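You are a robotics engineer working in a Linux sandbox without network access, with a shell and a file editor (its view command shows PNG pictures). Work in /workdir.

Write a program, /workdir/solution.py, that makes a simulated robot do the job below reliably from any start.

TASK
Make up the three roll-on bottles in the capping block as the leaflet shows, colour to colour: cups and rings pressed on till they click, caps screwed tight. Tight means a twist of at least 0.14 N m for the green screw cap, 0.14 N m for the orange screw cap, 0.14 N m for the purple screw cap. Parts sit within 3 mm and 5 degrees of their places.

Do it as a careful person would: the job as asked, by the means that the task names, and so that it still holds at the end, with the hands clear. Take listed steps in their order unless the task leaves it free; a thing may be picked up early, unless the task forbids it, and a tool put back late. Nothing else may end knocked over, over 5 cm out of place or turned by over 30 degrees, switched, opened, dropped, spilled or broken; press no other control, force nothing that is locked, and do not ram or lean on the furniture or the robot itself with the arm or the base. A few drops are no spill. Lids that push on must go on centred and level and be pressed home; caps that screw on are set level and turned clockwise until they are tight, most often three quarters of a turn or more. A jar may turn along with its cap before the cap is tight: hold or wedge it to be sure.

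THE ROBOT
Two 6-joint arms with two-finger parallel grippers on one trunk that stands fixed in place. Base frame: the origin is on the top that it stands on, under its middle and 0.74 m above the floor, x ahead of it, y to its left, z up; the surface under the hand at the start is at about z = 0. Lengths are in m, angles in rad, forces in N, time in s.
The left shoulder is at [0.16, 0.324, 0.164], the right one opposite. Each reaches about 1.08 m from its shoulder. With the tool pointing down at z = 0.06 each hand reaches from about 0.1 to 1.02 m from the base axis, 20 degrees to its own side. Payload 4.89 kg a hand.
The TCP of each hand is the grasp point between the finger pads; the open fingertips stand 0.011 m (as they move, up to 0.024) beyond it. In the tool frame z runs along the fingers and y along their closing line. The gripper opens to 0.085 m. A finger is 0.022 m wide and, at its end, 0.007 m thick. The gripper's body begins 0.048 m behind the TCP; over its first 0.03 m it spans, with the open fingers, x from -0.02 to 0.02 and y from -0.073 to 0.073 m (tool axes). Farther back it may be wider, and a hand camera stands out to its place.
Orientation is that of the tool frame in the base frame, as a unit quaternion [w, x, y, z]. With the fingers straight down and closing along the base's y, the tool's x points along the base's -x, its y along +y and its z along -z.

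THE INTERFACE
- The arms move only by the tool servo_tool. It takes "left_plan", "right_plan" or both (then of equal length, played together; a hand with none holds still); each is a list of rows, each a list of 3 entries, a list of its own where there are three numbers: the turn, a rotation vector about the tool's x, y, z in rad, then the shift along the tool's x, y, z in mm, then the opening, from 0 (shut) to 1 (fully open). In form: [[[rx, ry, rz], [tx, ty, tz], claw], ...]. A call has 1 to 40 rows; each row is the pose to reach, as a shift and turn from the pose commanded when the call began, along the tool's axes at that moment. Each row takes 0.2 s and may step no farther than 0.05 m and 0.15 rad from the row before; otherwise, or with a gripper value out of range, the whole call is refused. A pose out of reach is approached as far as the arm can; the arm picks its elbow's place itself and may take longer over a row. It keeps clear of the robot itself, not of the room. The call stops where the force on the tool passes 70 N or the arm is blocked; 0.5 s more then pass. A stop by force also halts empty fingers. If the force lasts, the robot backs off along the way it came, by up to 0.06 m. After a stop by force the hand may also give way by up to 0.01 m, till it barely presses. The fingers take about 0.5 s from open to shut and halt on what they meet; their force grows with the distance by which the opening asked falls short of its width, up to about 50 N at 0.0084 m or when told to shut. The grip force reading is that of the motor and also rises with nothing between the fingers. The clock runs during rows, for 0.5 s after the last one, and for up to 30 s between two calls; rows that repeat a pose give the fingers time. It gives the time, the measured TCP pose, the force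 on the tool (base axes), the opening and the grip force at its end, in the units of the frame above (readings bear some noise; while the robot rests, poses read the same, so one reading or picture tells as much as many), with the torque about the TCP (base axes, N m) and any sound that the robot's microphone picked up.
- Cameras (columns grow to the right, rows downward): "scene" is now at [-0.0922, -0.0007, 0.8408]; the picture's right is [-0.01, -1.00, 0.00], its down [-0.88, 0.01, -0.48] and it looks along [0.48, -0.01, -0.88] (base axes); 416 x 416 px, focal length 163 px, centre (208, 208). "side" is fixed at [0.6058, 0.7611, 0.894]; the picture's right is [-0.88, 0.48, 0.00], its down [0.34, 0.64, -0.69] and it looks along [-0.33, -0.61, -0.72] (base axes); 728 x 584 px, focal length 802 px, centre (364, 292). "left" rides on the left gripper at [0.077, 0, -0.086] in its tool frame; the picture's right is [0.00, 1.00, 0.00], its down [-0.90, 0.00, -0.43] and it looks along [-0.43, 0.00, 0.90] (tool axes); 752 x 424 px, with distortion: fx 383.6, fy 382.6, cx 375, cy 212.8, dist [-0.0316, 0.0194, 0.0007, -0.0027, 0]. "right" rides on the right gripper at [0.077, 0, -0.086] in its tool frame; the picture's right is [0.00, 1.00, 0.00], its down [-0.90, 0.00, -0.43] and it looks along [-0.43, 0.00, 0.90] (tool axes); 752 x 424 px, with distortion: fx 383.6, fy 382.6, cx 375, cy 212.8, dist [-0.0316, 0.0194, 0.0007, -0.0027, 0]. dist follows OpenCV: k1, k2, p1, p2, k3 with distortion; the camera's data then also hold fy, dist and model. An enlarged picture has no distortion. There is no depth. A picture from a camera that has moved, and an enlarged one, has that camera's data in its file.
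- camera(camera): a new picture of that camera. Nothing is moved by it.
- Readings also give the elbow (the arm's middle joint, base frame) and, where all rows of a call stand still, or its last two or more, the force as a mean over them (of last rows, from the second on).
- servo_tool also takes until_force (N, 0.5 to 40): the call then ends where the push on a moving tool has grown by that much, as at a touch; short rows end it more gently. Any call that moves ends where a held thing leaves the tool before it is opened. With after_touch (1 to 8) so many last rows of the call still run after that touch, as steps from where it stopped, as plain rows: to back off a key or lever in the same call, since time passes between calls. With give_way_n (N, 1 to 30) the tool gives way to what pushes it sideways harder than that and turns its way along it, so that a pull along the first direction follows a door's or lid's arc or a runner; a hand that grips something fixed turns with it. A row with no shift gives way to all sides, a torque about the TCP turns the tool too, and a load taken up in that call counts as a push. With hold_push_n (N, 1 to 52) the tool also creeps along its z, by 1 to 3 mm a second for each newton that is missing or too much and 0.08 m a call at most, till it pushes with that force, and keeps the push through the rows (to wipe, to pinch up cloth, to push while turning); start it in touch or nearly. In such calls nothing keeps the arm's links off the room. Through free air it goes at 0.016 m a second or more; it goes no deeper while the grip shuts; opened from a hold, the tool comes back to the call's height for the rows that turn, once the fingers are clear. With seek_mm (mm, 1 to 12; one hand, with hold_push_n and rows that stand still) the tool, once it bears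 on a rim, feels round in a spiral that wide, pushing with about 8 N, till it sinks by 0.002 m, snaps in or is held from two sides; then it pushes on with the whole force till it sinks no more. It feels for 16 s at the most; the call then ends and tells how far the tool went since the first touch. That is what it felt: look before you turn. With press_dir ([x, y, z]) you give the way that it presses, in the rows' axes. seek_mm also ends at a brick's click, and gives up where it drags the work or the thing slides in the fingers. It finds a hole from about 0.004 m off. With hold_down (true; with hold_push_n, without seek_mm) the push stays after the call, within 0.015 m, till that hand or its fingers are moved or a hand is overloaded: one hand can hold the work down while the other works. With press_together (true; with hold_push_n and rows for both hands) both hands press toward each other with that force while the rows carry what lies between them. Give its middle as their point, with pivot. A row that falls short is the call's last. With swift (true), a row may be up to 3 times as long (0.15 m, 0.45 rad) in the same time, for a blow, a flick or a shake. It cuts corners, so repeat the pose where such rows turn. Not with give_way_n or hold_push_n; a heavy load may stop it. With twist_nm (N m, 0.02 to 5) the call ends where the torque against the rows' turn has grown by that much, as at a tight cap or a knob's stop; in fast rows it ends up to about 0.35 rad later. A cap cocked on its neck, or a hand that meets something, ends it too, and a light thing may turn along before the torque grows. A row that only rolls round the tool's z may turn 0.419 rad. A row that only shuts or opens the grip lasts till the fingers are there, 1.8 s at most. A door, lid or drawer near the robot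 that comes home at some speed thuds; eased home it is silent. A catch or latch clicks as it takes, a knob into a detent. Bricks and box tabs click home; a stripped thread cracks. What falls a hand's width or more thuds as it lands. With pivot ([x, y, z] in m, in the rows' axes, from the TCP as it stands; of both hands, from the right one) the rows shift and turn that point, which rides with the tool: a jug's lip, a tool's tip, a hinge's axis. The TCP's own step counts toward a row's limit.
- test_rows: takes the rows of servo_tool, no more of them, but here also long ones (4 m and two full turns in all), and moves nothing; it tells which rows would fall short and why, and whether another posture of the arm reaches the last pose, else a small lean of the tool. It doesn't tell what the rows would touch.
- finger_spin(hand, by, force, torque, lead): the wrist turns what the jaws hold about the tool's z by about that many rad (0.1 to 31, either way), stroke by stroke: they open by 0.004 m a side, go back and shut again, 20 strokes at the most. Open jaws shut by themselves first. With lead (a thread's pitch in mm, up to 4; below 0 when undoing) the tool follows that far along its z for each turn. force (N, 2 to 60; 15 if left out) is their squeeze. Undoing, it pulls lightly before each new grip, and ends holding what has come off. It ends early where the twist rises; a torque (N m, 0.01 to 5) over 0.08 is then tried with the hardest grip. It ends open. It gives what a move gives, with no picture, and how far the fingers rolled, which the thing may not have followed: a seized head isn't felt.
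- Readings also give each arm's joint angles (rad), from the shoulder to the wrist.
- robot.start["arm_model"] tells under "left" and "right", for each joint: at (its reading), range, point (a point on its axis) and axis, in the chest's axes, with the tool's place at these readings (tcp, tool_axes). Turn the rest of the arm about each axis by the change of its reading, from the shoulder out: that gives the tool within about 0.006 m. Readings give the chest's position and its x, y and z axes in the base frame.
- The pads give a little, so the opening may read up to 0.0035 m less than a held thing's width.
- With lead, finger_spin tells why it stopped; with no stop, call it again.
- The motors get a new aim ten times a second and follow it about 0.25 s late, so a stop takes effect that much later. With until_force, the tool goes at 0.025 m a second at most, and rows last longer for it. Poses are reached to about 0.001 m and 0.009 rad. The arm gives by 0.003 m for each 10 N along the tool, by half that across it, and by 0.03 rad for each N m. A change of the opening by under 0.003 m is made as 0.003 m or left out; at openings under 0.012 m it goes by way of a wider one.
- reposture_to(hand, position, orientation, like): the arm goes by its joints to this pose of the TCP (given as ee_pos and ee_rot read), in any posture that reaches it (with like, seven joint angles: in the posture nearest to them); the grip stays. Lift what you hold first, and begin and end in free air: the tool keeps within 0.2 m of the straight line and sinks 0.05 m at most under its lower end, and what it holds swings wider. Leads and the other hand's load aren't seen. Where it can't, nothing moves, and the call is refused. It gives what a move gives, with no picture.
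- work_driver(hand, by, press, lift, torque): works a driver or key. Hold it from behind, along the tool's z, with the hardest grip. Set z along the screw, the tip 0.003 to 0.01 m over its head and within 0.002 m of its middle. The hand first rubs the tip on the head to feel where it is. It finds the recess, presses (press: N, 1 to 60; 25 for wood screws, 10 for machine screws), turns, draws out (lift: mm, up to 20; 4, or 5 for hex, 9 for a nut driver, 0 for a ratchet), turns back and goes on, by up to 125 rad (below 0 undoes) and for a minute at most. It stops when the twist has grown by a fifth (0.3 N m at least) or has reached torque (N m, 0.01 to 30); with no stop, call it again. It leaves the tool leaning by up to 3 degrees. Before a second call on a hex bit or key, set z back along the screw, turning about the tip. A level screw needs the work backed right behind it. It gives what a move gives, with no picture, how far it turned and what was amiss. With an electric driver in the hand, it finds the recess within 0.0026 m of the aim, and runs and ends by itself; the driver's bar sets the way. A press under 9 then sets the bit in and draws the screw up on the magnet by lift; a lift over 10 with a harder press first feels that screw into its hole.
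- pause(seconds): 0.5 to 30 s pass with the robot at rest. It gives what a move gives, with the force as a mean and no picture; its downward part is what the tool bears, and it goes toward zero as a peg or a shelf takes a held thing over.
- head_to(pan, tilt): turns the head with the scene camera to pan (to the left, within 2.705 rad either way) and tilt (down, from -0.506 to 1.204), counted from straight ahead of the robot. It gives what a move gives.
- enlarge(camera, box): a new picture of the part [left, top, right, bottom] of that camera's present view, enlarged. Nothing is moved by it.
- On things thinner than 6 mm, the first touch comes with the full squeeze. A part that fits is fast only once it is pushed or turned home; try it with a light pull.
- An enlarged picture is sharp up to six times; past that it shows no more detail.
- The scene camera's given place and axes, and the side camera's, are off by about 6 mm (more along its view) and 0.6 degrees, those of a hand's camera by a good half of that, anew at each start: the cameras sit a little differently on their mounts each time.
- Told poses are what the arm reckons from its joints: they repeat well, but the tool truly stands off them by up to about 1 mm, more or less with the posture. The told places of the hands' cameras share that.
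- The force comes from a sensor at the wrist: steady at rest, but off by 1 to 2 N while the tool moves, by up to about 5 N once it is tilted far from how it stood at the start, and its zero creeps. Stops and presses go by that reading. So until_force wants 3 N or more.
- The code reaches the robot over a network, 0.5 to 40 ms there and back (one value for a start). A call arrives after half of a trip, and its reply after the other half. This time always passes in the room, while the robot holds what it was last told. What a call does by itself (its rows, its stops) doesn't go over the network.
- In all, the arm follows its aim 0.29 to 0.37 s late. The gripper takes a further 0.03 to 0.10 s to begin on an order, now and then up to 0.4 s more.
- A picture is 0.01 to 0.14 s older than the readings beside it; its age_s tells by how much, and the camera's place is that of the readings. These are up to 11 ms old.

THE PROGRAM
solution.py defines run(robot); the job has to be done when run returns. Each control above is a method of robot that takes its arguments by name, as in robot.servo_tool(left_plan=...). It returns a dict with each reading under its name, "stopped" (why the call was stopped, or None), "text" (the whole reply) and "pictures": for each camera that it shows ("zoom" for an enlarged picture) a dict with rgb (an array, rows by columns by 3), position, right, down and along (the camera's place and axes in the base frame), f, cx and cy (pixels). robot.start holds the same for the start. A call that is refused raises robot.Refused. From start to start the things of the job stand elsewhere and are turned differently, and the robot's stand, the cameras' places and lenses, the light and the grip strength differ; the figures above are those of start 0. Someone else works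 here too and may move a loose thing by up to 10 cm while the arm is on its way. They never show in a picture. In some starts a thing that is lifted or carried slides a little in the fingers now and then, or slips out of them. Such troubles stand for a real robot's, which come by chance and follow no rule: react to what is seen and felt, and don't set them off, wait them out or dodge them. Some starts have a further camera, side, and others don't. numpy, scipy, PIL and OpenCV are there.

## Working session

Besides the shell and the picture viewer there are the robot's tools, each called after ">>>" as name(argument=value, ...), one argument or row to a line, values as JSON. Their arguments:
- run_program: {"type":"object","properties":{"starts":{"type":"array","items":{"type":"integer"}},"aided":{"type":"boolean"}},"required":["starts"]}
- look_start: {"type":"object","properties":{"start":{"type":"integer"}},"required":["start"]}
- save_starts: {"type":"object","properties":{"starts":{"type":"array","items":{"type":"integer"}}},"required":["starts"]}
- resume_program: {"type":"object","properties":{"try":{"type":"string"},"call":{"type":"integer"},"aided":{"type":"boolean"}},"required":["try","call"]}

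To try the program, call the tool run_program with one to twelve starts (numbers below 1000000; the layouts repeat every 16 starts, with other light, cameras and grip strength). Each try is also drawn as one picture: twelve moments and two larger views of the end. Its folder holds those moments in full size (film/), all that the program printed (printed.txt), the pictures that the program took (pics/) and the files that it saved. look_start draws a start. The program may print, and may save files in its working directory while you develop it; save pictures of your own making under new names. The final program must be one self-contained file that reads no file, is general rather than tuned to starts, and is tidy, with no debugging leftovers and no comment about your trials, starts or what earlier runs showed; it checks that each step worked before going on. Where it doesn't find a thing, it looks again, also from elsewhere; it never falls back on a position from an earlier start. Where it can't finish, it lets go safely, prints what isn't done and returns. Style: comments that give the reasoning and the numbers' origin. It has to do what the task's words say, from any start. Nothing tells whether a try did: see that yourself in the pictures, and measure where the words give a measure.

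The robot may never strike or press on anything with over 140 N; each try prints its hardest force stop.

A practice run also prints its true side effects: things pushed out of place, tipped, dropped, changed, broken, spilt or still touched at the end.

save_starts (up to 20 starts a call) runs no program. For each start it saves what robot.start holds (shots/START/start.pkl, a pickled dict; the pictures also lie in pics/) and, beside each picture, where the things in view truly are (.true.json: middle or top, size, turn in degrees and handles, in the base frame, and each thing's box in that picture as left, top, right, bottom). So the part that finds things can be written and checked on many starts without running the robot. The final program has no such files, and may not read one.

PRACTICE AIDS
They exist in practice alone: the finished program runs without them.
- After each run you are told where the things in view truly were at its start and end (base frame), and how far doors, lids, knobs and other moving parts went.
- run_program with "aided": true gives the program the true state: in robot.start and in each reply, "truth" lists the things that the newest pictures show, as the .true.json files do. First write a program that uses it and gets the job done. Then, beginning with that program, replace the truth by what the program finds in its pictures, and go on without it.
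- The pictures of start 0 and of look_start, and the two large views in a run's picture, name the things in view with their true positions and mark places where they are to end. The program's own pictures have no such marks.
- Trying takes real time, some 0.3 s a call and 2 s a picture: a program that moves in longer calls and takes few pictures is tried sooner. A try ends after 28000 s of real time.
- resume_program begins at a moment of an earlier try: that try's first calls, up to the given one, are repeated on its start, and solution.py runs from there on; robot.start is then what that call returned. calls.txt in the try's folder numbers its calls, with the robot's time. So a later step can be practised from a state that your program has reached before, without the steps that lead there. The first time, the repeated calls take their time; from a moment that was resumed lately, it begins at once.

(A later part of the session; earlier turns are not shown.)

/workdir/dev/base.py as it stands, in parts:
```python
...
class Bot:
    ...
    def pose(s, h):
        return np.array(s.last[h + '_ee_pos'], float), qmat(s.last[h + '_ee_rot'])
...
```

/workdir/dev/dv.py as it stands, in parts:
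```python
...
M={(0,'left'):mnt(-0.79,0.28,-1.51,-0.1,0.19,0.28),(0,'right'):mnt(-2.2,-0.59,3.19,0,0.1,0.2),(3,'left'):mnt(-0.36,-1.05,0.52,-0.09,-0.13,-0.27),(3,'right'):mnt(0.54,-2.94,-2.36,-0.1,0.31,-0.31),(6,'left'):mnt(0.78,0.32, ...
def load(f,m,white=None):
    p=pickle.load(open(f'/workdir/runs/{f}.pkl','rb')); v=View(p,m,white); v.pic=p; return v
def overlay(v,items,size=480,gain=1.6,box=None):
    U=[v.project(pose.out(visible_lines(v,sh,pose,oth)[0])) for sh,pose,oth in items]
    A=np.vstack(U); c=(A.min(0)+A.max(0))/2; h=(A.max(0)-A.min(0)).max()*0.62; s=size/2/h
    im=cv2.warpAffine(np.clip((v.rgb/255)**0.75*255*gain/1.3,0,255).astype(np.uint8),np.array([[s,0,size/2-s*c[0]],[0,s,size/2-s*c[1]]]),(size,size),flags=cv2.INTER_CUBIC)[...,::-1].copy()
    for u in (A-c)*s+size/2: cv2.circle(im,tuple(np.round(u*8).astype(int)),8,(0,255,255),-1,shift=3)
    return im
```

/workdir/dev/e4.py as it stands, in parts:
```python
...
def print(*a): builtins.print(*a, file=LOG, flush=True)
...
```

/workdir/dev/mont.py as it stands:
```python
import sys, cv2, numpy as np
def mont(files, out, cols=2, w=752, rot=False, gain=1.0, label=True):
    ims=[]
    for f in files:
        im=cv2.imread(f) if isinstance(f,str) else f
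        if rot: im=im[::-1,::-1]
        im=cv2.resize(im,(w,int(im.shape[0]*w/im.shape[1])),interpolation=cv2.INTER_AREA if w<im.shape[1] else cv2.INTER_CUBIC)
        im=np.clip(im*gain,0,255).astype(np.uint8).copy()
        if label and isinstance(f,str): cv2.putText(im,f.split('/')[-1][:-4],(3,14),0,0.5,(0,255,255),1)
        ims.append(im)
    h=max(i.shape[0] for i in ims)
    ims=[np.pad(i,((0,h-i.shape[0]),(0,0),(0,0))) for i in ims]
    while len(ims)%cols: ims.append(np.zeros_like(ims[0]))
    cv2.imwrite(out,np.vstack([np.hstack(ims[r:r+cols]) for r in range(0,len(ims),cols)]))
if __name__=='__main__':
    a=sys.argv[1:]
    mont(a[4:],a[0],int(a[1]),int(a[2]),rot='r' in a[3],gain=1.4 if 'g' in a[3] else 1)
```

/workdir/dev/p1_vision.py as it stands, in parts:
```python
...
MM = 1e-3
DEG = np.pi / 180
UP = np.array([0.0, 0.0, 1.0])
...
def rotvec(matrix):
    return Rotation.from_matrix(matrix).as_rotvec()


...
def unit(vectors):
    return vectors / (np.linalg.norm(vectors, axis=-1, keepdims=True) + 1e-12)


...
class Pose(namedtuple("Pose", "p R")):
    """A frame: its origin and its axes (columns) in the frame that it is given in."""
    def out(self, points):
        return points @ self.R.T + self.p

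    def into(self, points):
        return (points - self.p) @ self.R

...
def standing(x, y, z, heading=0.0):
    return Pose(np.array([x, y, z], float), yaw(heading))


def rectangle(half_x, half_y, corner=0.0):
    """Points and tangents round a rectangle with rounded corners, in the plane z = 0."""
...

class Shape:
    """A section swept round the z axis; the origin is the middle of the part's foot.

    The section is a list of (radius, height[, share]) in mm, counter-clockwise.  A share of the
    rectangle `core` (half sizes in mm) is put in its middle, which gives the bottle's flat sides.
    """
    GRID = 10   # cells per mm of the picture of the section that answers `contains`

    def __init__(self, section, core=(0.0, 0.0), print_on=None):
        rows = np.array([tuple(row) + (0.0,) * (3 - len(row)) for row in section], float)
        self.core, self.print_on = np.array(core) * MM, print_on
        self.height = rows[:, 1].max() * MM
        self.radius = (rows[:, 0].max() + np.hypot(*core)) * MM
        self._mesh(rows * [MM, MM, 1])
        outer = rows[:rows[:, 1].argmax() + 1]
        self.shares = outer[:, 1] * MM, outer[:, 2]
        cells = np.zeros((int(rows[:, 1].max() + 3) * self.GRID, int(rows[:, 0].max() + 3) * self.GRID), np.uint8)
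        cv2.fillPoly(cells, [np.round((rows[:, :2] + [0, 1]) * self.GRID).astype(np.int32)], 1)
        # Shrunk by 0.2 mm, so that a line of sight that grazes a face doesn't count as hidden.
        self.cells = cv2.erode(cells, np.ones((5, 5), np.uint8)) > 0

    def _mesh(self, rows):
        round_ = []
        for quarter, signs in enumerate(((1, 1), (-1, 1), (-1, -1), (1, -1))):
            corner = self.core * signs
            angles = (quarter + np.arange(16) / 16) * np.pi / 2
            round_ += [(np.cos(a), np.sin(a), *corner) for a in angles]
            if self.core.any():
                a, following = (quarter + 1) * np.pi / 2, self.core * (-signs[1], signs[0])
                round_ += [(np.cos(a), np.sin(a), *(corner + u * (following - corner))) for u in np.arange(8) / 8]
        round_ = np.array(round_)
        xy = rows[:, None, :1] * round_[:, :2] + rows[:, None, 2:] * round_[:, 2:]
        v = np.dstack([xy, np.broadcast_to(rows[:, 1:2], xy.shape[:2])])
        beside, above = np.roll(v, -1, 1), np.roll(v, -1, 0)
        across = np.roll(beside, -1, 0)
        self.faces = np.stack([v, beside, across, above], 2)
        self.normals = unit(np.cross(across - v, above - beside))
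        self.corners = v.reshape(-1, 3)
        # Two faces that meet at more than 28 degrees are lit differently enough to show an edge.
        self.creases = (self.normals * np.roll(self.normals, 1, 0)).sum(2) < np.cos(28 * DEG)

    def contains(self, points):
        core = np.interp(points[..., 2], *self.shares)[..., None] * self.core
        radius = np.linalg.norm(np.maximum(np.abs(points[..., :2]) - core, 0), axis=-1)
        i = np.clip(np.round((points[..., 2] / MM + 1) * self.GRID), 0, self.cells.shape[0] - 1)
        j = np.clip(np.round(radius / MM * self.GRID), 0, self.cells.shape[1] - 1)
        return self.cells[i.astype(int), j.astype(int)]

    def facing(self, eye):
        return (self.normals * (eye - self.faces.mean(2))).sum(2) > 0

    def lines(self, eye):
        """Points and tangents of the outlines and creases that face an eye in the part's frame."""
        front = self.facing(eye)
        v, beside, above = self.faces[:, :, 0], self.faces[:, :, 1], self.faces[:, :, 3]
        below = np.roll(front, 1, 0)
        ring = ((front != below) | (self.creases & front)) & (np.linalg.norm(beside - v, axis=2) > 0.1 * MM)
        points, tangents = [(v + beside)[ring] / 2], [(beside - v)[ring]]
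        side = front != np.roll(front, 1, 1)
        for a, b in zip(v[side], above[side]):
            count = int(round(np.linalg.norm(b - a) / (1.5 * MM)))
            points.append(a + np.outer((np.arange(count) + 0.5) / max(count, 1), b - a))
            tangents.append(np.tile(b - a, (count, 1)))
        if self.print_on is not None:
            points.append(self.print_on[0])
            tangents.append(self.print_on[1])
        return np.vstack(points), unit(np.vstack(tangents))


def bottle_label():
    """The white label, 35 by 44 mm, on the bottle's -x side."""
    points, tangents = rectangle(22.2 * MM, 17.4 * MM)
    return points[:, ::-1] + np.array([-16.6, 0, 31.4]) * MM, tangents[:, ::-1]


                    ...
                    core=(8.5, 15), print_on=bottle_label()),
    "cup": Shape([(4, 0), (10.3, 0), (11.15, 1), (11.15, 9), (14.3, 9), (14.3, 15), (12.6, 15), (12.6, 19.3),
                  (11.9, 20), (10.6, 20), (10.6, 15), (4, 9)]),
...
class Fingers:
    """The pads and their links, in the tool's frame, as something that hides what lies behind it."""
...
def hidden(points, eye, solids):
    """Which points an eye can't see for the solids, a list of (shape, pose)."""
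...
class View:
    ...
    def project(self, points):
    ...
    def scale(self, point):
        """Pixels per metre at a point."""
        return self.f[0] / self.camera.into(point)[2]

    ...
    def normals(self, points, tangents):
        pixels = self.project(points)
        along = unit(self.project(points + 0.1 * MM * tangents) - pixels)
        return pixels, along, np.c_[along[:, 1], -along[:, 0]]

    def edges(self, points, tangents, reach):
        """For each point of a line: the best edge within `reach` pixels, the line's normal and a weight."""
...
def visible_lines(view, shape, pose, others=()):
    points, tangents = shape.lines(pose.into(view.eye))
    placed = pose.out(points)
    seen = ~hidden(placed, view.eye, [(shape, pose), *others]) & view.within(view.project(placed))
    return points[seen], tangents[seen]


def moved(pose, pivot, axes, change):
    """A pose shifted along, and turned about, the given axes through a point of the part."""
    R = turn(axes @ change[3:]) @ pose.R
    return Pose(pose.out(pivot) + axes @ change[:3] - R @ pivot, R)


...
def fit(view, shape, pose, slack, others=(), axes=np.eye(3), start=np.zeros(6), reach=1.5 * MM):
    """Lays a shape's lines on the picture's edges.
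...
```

View /workdir/view/a.png

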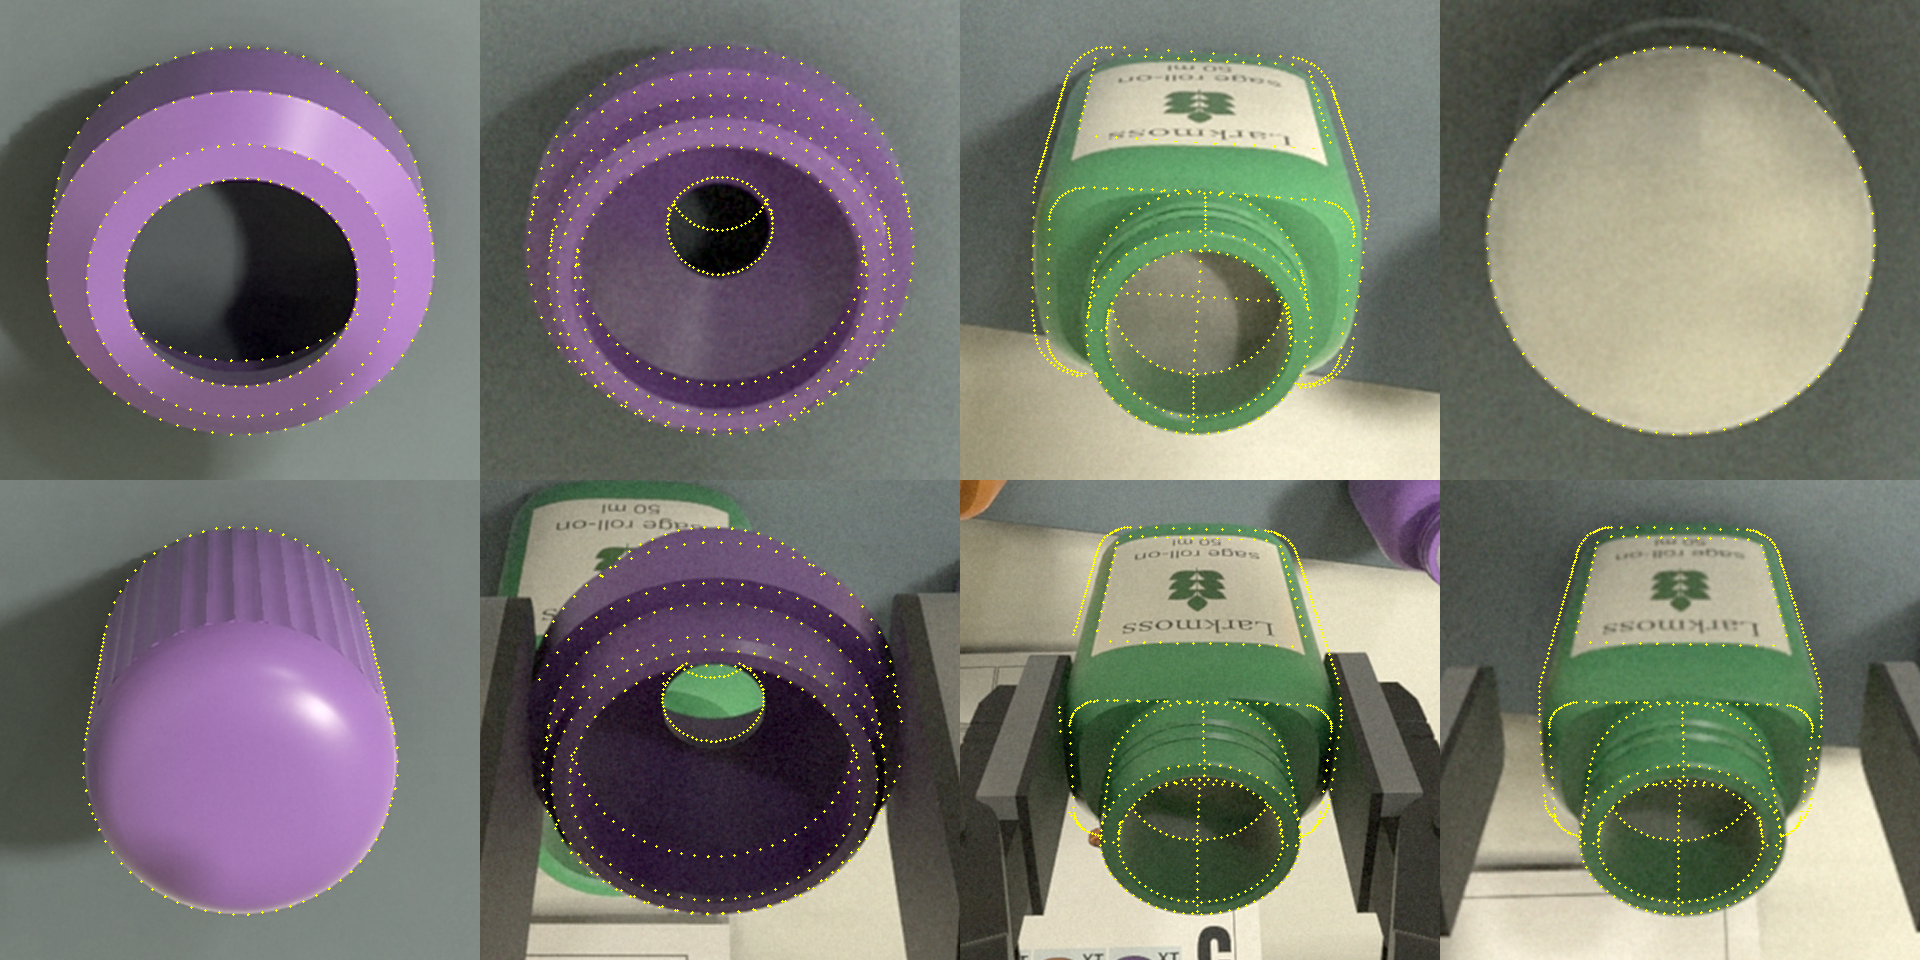

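```bash
cd /workdir; python3 - <<'EOF'
s=open('dev/p1_vision.py').read()
a=s.index('class Shape:'); b=s.index('    def facing(self, eye):')
s=s[:a]+'''class Shape:
    """A section swept round the z axis; the origin is the middle of the part's foot.

    The section is a list of (radius, height) in mm, counter-clockwise.  A third entry of 1 makes
    that ring the bottle's flattened oval: a superellipse, with the radius along y.
    """
    GRID = 10                       # cells per mm of the picture of the section that answers `contains`
    FLATTEN, POWER = 33 / 46, 4.0   # the oval's depth over its width, and its exponent

    def __init__(self, section, print_on=None):
        rows = np.array([tuple(row) + (0.0,) * (3 - len(row)) for row in section], float)
        self.print_on = print_on
        self.height = rows[:, 1].max() * MM
        outer = rows[:rows[:, 1].argmax() + 1]
        self.ovals = outer[:, 1] * MM, outer[:, 2]
        self._mesh(rows * [MM, MM, 1])
        self.radius = np.hypot(*self.corners[:, :2].T).max()
        cells = np.zeros((int(rows[:, 1].max() + 3) * self.GRID, int(rows[:, 0].max() + 3) * self.GRID), np.uint8)
        cv2.fillPoly(cells, [np.round((rows[:, :2] + [0, 1]) * self.GRID).astype(np.int32)], 1)
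        # Shrunk by 0.2 mm, so that a line of sight that grazes a face doesn't count as hidden.
        self.cells = cv2.erode(cells, np.ones((5, 5), np.uint8)) > 0

    def _radius(self, x, y, oval):
        power = 2 + oval * (self.POWER - 2)
        return (np.abs(x / (1 + oval * (self.FLATTEN - 1))) ** power + np.abs(y) ** power) ** (1 / power)

    def _mesh(self, rows):
        angles = np.arange(64) * np.pi / 32
        x, y = np.cos(angles), np.sin(angles)
        reach = rows[:, :1] / self._radius(x, y, rows[:, 2:])
        v = np.dstack([reach * x, reach * y, np.broadcast_to(rows[:, 1:2], reach.shape)])
        beside, above = np.roll(v, -1, 1), np.roll(v, -1, 0)
        across = np.roll(beside, -1, 0)
        self.faces = np.stack([v, beside, across, above], 2)
        self.normals = unit(np.cross(across - v, above - beside))
        self.corners = v.reshape(-1, 3)
        # Two faces that meet at more than 33 degrees are lit differently enough to show an edge.
        self.creases = (self.normals * np.roll(self.normals, 1, 0)).sum(2) < np.cos(33 * DEG)

    def contains(self, points):
        radius = self._radius(points[..., 0], points[..., 1], np.interp(points[..., 2], *self.ovals))
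        i = np.clip(np.round((points[..., 2] / MM + 1) * self.GRID), 0, self.cells.shape[0] - 1)
        j = np.clip(np.round(radius / MM * self.GRID), 0, self.cells.shape[1] - 1)
        return self.cells[i.astype(int), j.astype(int)]

'''+s[b:]
s=s.replace("side = front != np.roll(front, 1, 1)","side = (front != np.roll(front, 1, 1)) & self.normals.any(2)")
a=s.index('def bottle_label():'); b=s.index('    "cup": Shape(')
s=s[:a]+'''def bottle_label(half_width=17.6, low=9.2, high=53.5):
    """The edges of the white label, which lies round the bottle's -x side."""
    def wrap(points):
        y = points[:, 1]
        x = -23.1 * Shape.FLATTEN * (1 - np.abs(y / 23.1) ** Shape.POWER) ** (1 / Shape.POWER)
        return np.c_[x, y, points[:, 0] + (low + high) / 2] * MM

    points, tangents = rectangle((high - low) / 2, half_width)
    return wrap(points), unit(wrap(points + 0.1 * tangents) - wrap(points))


# Sections measured on enlarged side views and close-ups of the parts.
SHAPES = {
    "bottle": Shape([(0, 0, 1), (21, 0, 1), (22.2, 1.5, 1), (23, 4, 1), (23, 56, 1), (22, 62.5, 1), (20, 65.5, 1),
                     (14, 66), (14, 80), (11.5, 80), (11.5, 67), (0, 67)], bottle_label()),
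'''+s[b:]
open('dev/p1_vision.py','w').write(s)
EOF
cat > dev/shapefit.py <<'EOF'
from dv import *
from scipy.spatial import cKDTree
def shapefit(make, g0, data, sig=0.6, iters=6, slack=None, show=True):
    """data: list of [view, pose, others, slack]"""
    g=np.array(g0,float); n=len(g); X=[np.zeros(6) for d in data]
    for it in range(iters):
        sh=make(g); shs=[make(g+0.05*e) for e in np.eye(n)]; sh=make(g)
        H=np.zeros((n,n)); B=np.zeros(n); ag=[]; poses=[]
        for (v,p0,oth,sl) in data:
            r=fit(v,sh,p0,sl,oth); pose=r.pose; ag.append(r.agree); poses.append(pose)
            eye=pose.into(v.eye); P,T=visible_lines(v,sh,pose,oth)
            reach=max(2,0.6*MM*v.scale(pose.p)) if it<3 else 2
            e,nr,w=v.edges(pose.out(P),T@pose.R.T,reach); u=v.project(pose.out(P)); r0=((u-e)*nr).sum(1)
            J=[]
            for s2 in shs:
                Q=s2.lines(eye)[0]; d,i=cKDTree(Q).query(P); J.append(((v.project(pose.out(Q[i]))-u)*nr).sum(1)/0.05*(d<0.2*MM))
            J=np.array(J).T; piv=UP*sh.height/2; sl=np.maximum(sl,1e-7)
            Jp=np.stack([((v.project(moved(pose,piv,np.eye(3),0.01*e_*sl).out(P))-u)*nr).sum(1)/0.01 for e_ in np.eye(6)],1)
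            xp=np.r_[pose.out(piv)-p0.out(piv),rotvec(pose.R@p0.R.T)]/sl
            w=w/(1+(r0/(reach/2))**2)**2*60/len(P)/.09
            A=Jp.T@(w[:,None]*Jp)+np.eye(6); C=J.T@(w[:,None]*Jp); bp=Jp.T@(w*r0)+xp
            H+=J.T@(w[:,None]*J)-C@np.linalg.solve(A,C.T); B+=J.T@(w*r0)-C@np.linalg.solve(A,bp)
        H+=np.eye(n)/sig**2; g=g-np.linalg.solve(H,B+(g-g0)/sig**2)
    print('g',g,'\nsd',np.sqrt(np.diag(np.linalg.inv(H))),'\nagree',np.array(ag))
    print('dz',np.array([(p.p-d[1].p)[2]/MM for p,d in zip(poses,data)]))
    sh=make(g)
    return g,[overlay(d[0],[(sh,p,d[2])]) for d,p in zip(data,poses)]
def mk_bottle(g):
    Shape.POWER=g[0]; Shape.FLATTEN=g[1]/23
    return Shape([(0,0,1),(21,0,1),(22.2,1.5,1),(23,4,1),(23,56,1),(22,62.5,1),(g[2],g[3],1),(g[4],66),(g[4],80),(g[5],80),(g[5],g[6]),(0,g[6])],bottle_label(*g[7:10]))
def mk_cup(g): return Shape([(g[0],0),(10.3,0),(g[1],1),(g[1],9),(g[2],9),(g[2],g[3]),(g[4],g[3]),(g[4],19.3),(g[5],g[9]),(g[6],g[9]),(g[6],g[7]),(g[0],g[8])])
def mk_ring(g): return Shape([(12.9,0),(g[0],0),(g[0],g[1]),(g[2],g[4]),(g[3],g[4]),(12.9,5.5)])
def mk_cap(g): return Shape([(15.2,0),(g[0],0),(g[0],35.2),(g[1],38.7),(g[2],40.4),(g[3],41.7),(7,43.6),(0,44),(0,42),(15.2,36)])
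EOF
cat > dev/t7.py <<'EOF'
from shapefit import *
W=np.array([1.08,1.03,.89])
def D(f,m,p,op=0,sz=.5,b=0):
    v=load(f,M[m],W); return [v,standing(*p),[(Fingers(op),Pose(*v.pic['pose'][m[1]]))] if op else [],np.r_[2*MM,2*MM,sz*MM,0.002,0.002,3*DEG*b]]
L=(0,'left');R=(0,'right')
data=[D('003_start0/bottlez',L,(.419,.235,.008,-2*DEG),b=1),D('004_start0/bottle_heldz',L,(.418,.235,.133,-2*DEG),.046,b=1),D('004_start0/bottle_at',L,(.419,.235,.008,-2*DEG),.0636,b=1),D('004_start0/bottle_side',R,(.350,.025,.092,-90*DEG),b=1,sz=1.5),
 D('003_start0/bottle',L,(.405,.152,.008,-21*DEG),b=1),D('003_start0/bottle',L,(.434,.319,.008,-6*DEG),b=1),D('003_start0/cup',L,(.405,.152,.008,-21*DEG),.085,b=1),D('004_start0/cup_heldz',L,(.434,.319,.008,-6*DEG),.0285,b=1)]
data[3][2]=[(Fingers(.046),Pose(*data[3][0].pic['pose']['left']))]
g,ims=shapefit(mk_bottle,[4,16.5,20,65.5,14,11.5,67,17.6,9.2,53.5],data,sig=1,iters=8)
data=[D('003_start0/cupz',L,(.336,.25,.008,0)),D('004_start0/cup_heldz',L,(.3356,.2501,.1687,0),.0285),D('003_start0/cup',L,(.350,.334,.008,0)),D('003_start0/cup',L,(.321,.166,.008,0)),D('004_start0/cup_at',L,(.336,.25,.008,0),.051),D('004_start0/cup_side',R,(.35,.0254,.1285,0),sz=1.5)]
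data[5][2]=[(Fingers(.0285),Pose(*data[5][0].pic['pose']['left']))]
g,i2=shapefit(mk_cup,[4,11.15,14.3,15,12.6,11.9,10.6,15,9,20],data,sig=1,iters=8)
mont(ims+i2[:4],'/workdir/view/a.png',4,400)
EOF
python3 dev/t7.py
```

```text
g [ 3.23 16.49 20.06 66.25 14.17 11.43 68.56 17.63 10.2  54.45] 
sd [0.02 0.05 0.05 0.09 0.02 0.02 0.06 0.03 0.08 0.12] 
agree [0.76 0.47 0.72 0.55 0.76 0.72 0.92 0.79]
dz [-0.09 -1.46 -0.26 -0.31 -0.08  0.07  0.05  0.08]
g [ 3.84 10.89 14.36 14.52 12.36 11.79 10.39 14.35  9.83 19.92] 
sd [0.01 0.02 0.02 0.02 0.02 0.02 0.02 0.08 0.04 0.02] 
agree [0.73 0.53 0.78 0.69 0.65 0.63]
dz [ 0.61  0.42  0.03  0.06  0.24 -0.6 ]
```

View /workdir/view/a.png

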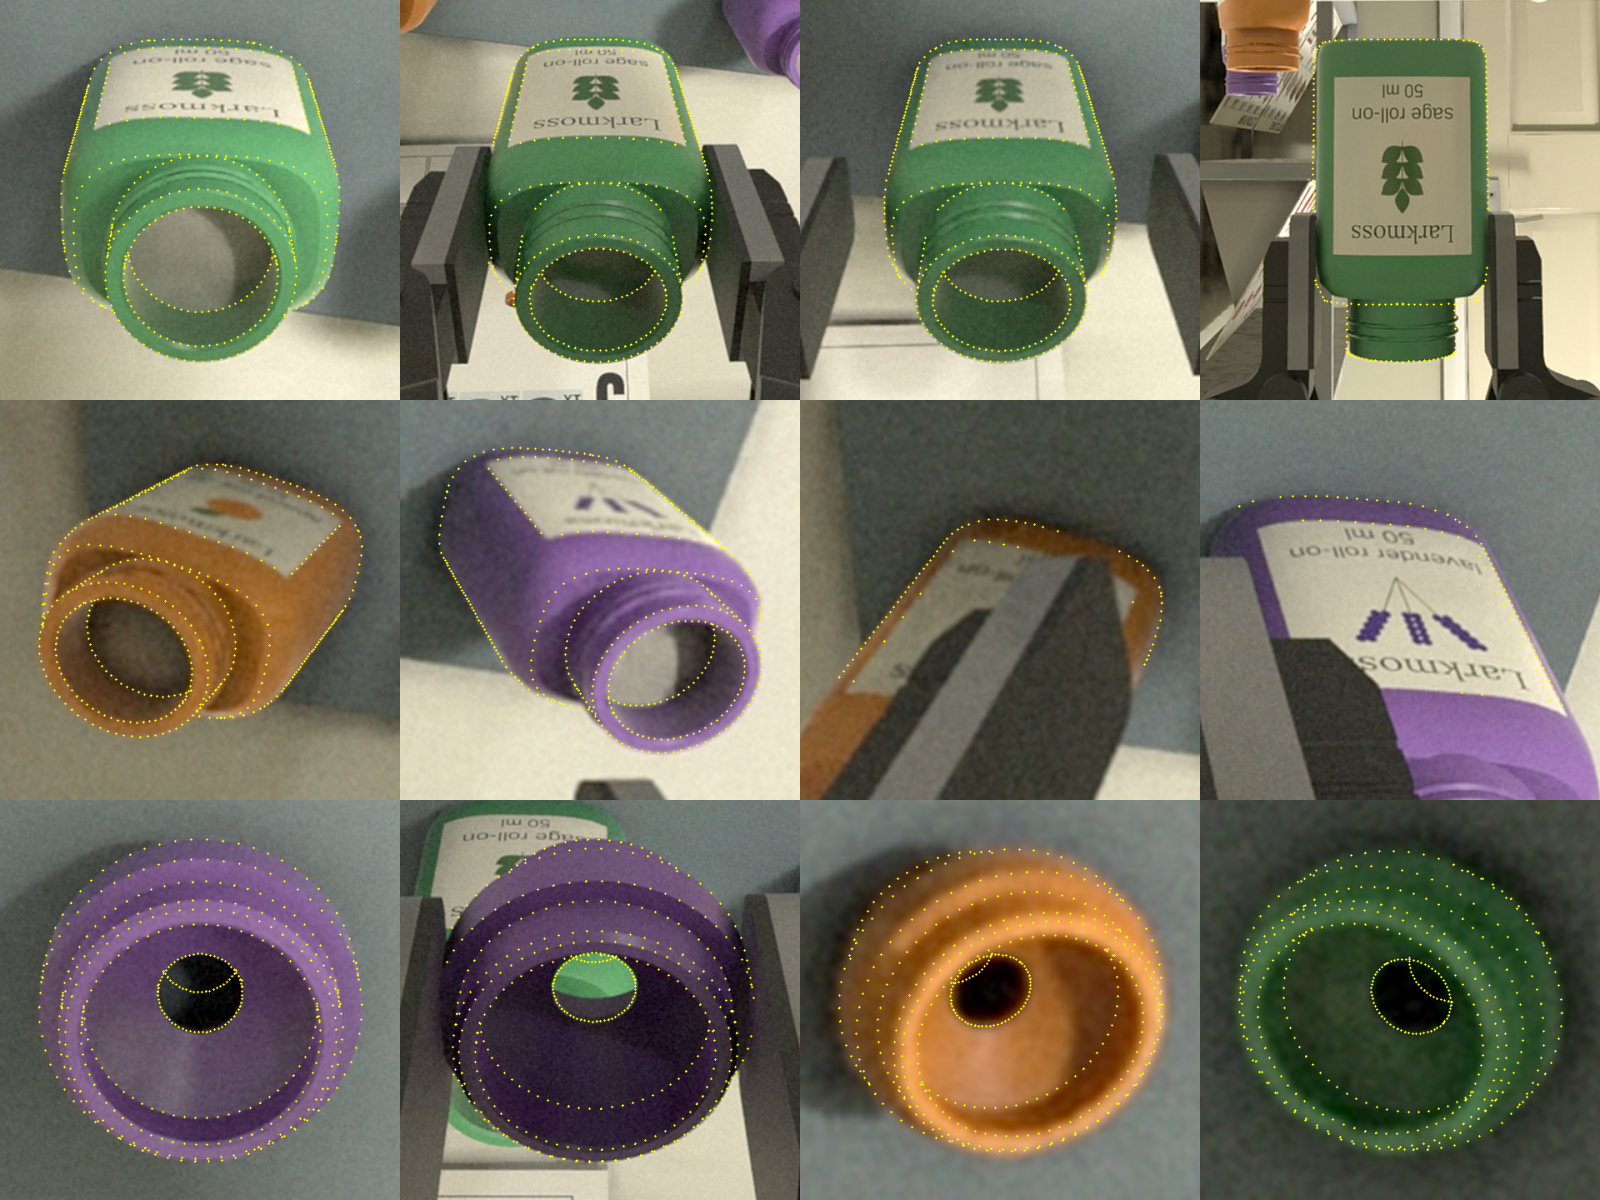

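```bash
cd /workdir; ls; ls dev runs
```

```text
dev
pics
runs
shots
solution.py
start0
view
dev:
base.py
dv.py
e1.py
e2.py
e3.py
e4.py
mont.py
p1_vision.py
shapefit.py
t1.py
t2.py
t3.py
t4.py
t5.py
t6.py
t7.py
vis0.py

runs:
002_start5
003_start0
004_start0
005_start0
005_start3
005_start6
006_start0
006_start1
006_start10
006_start3
```

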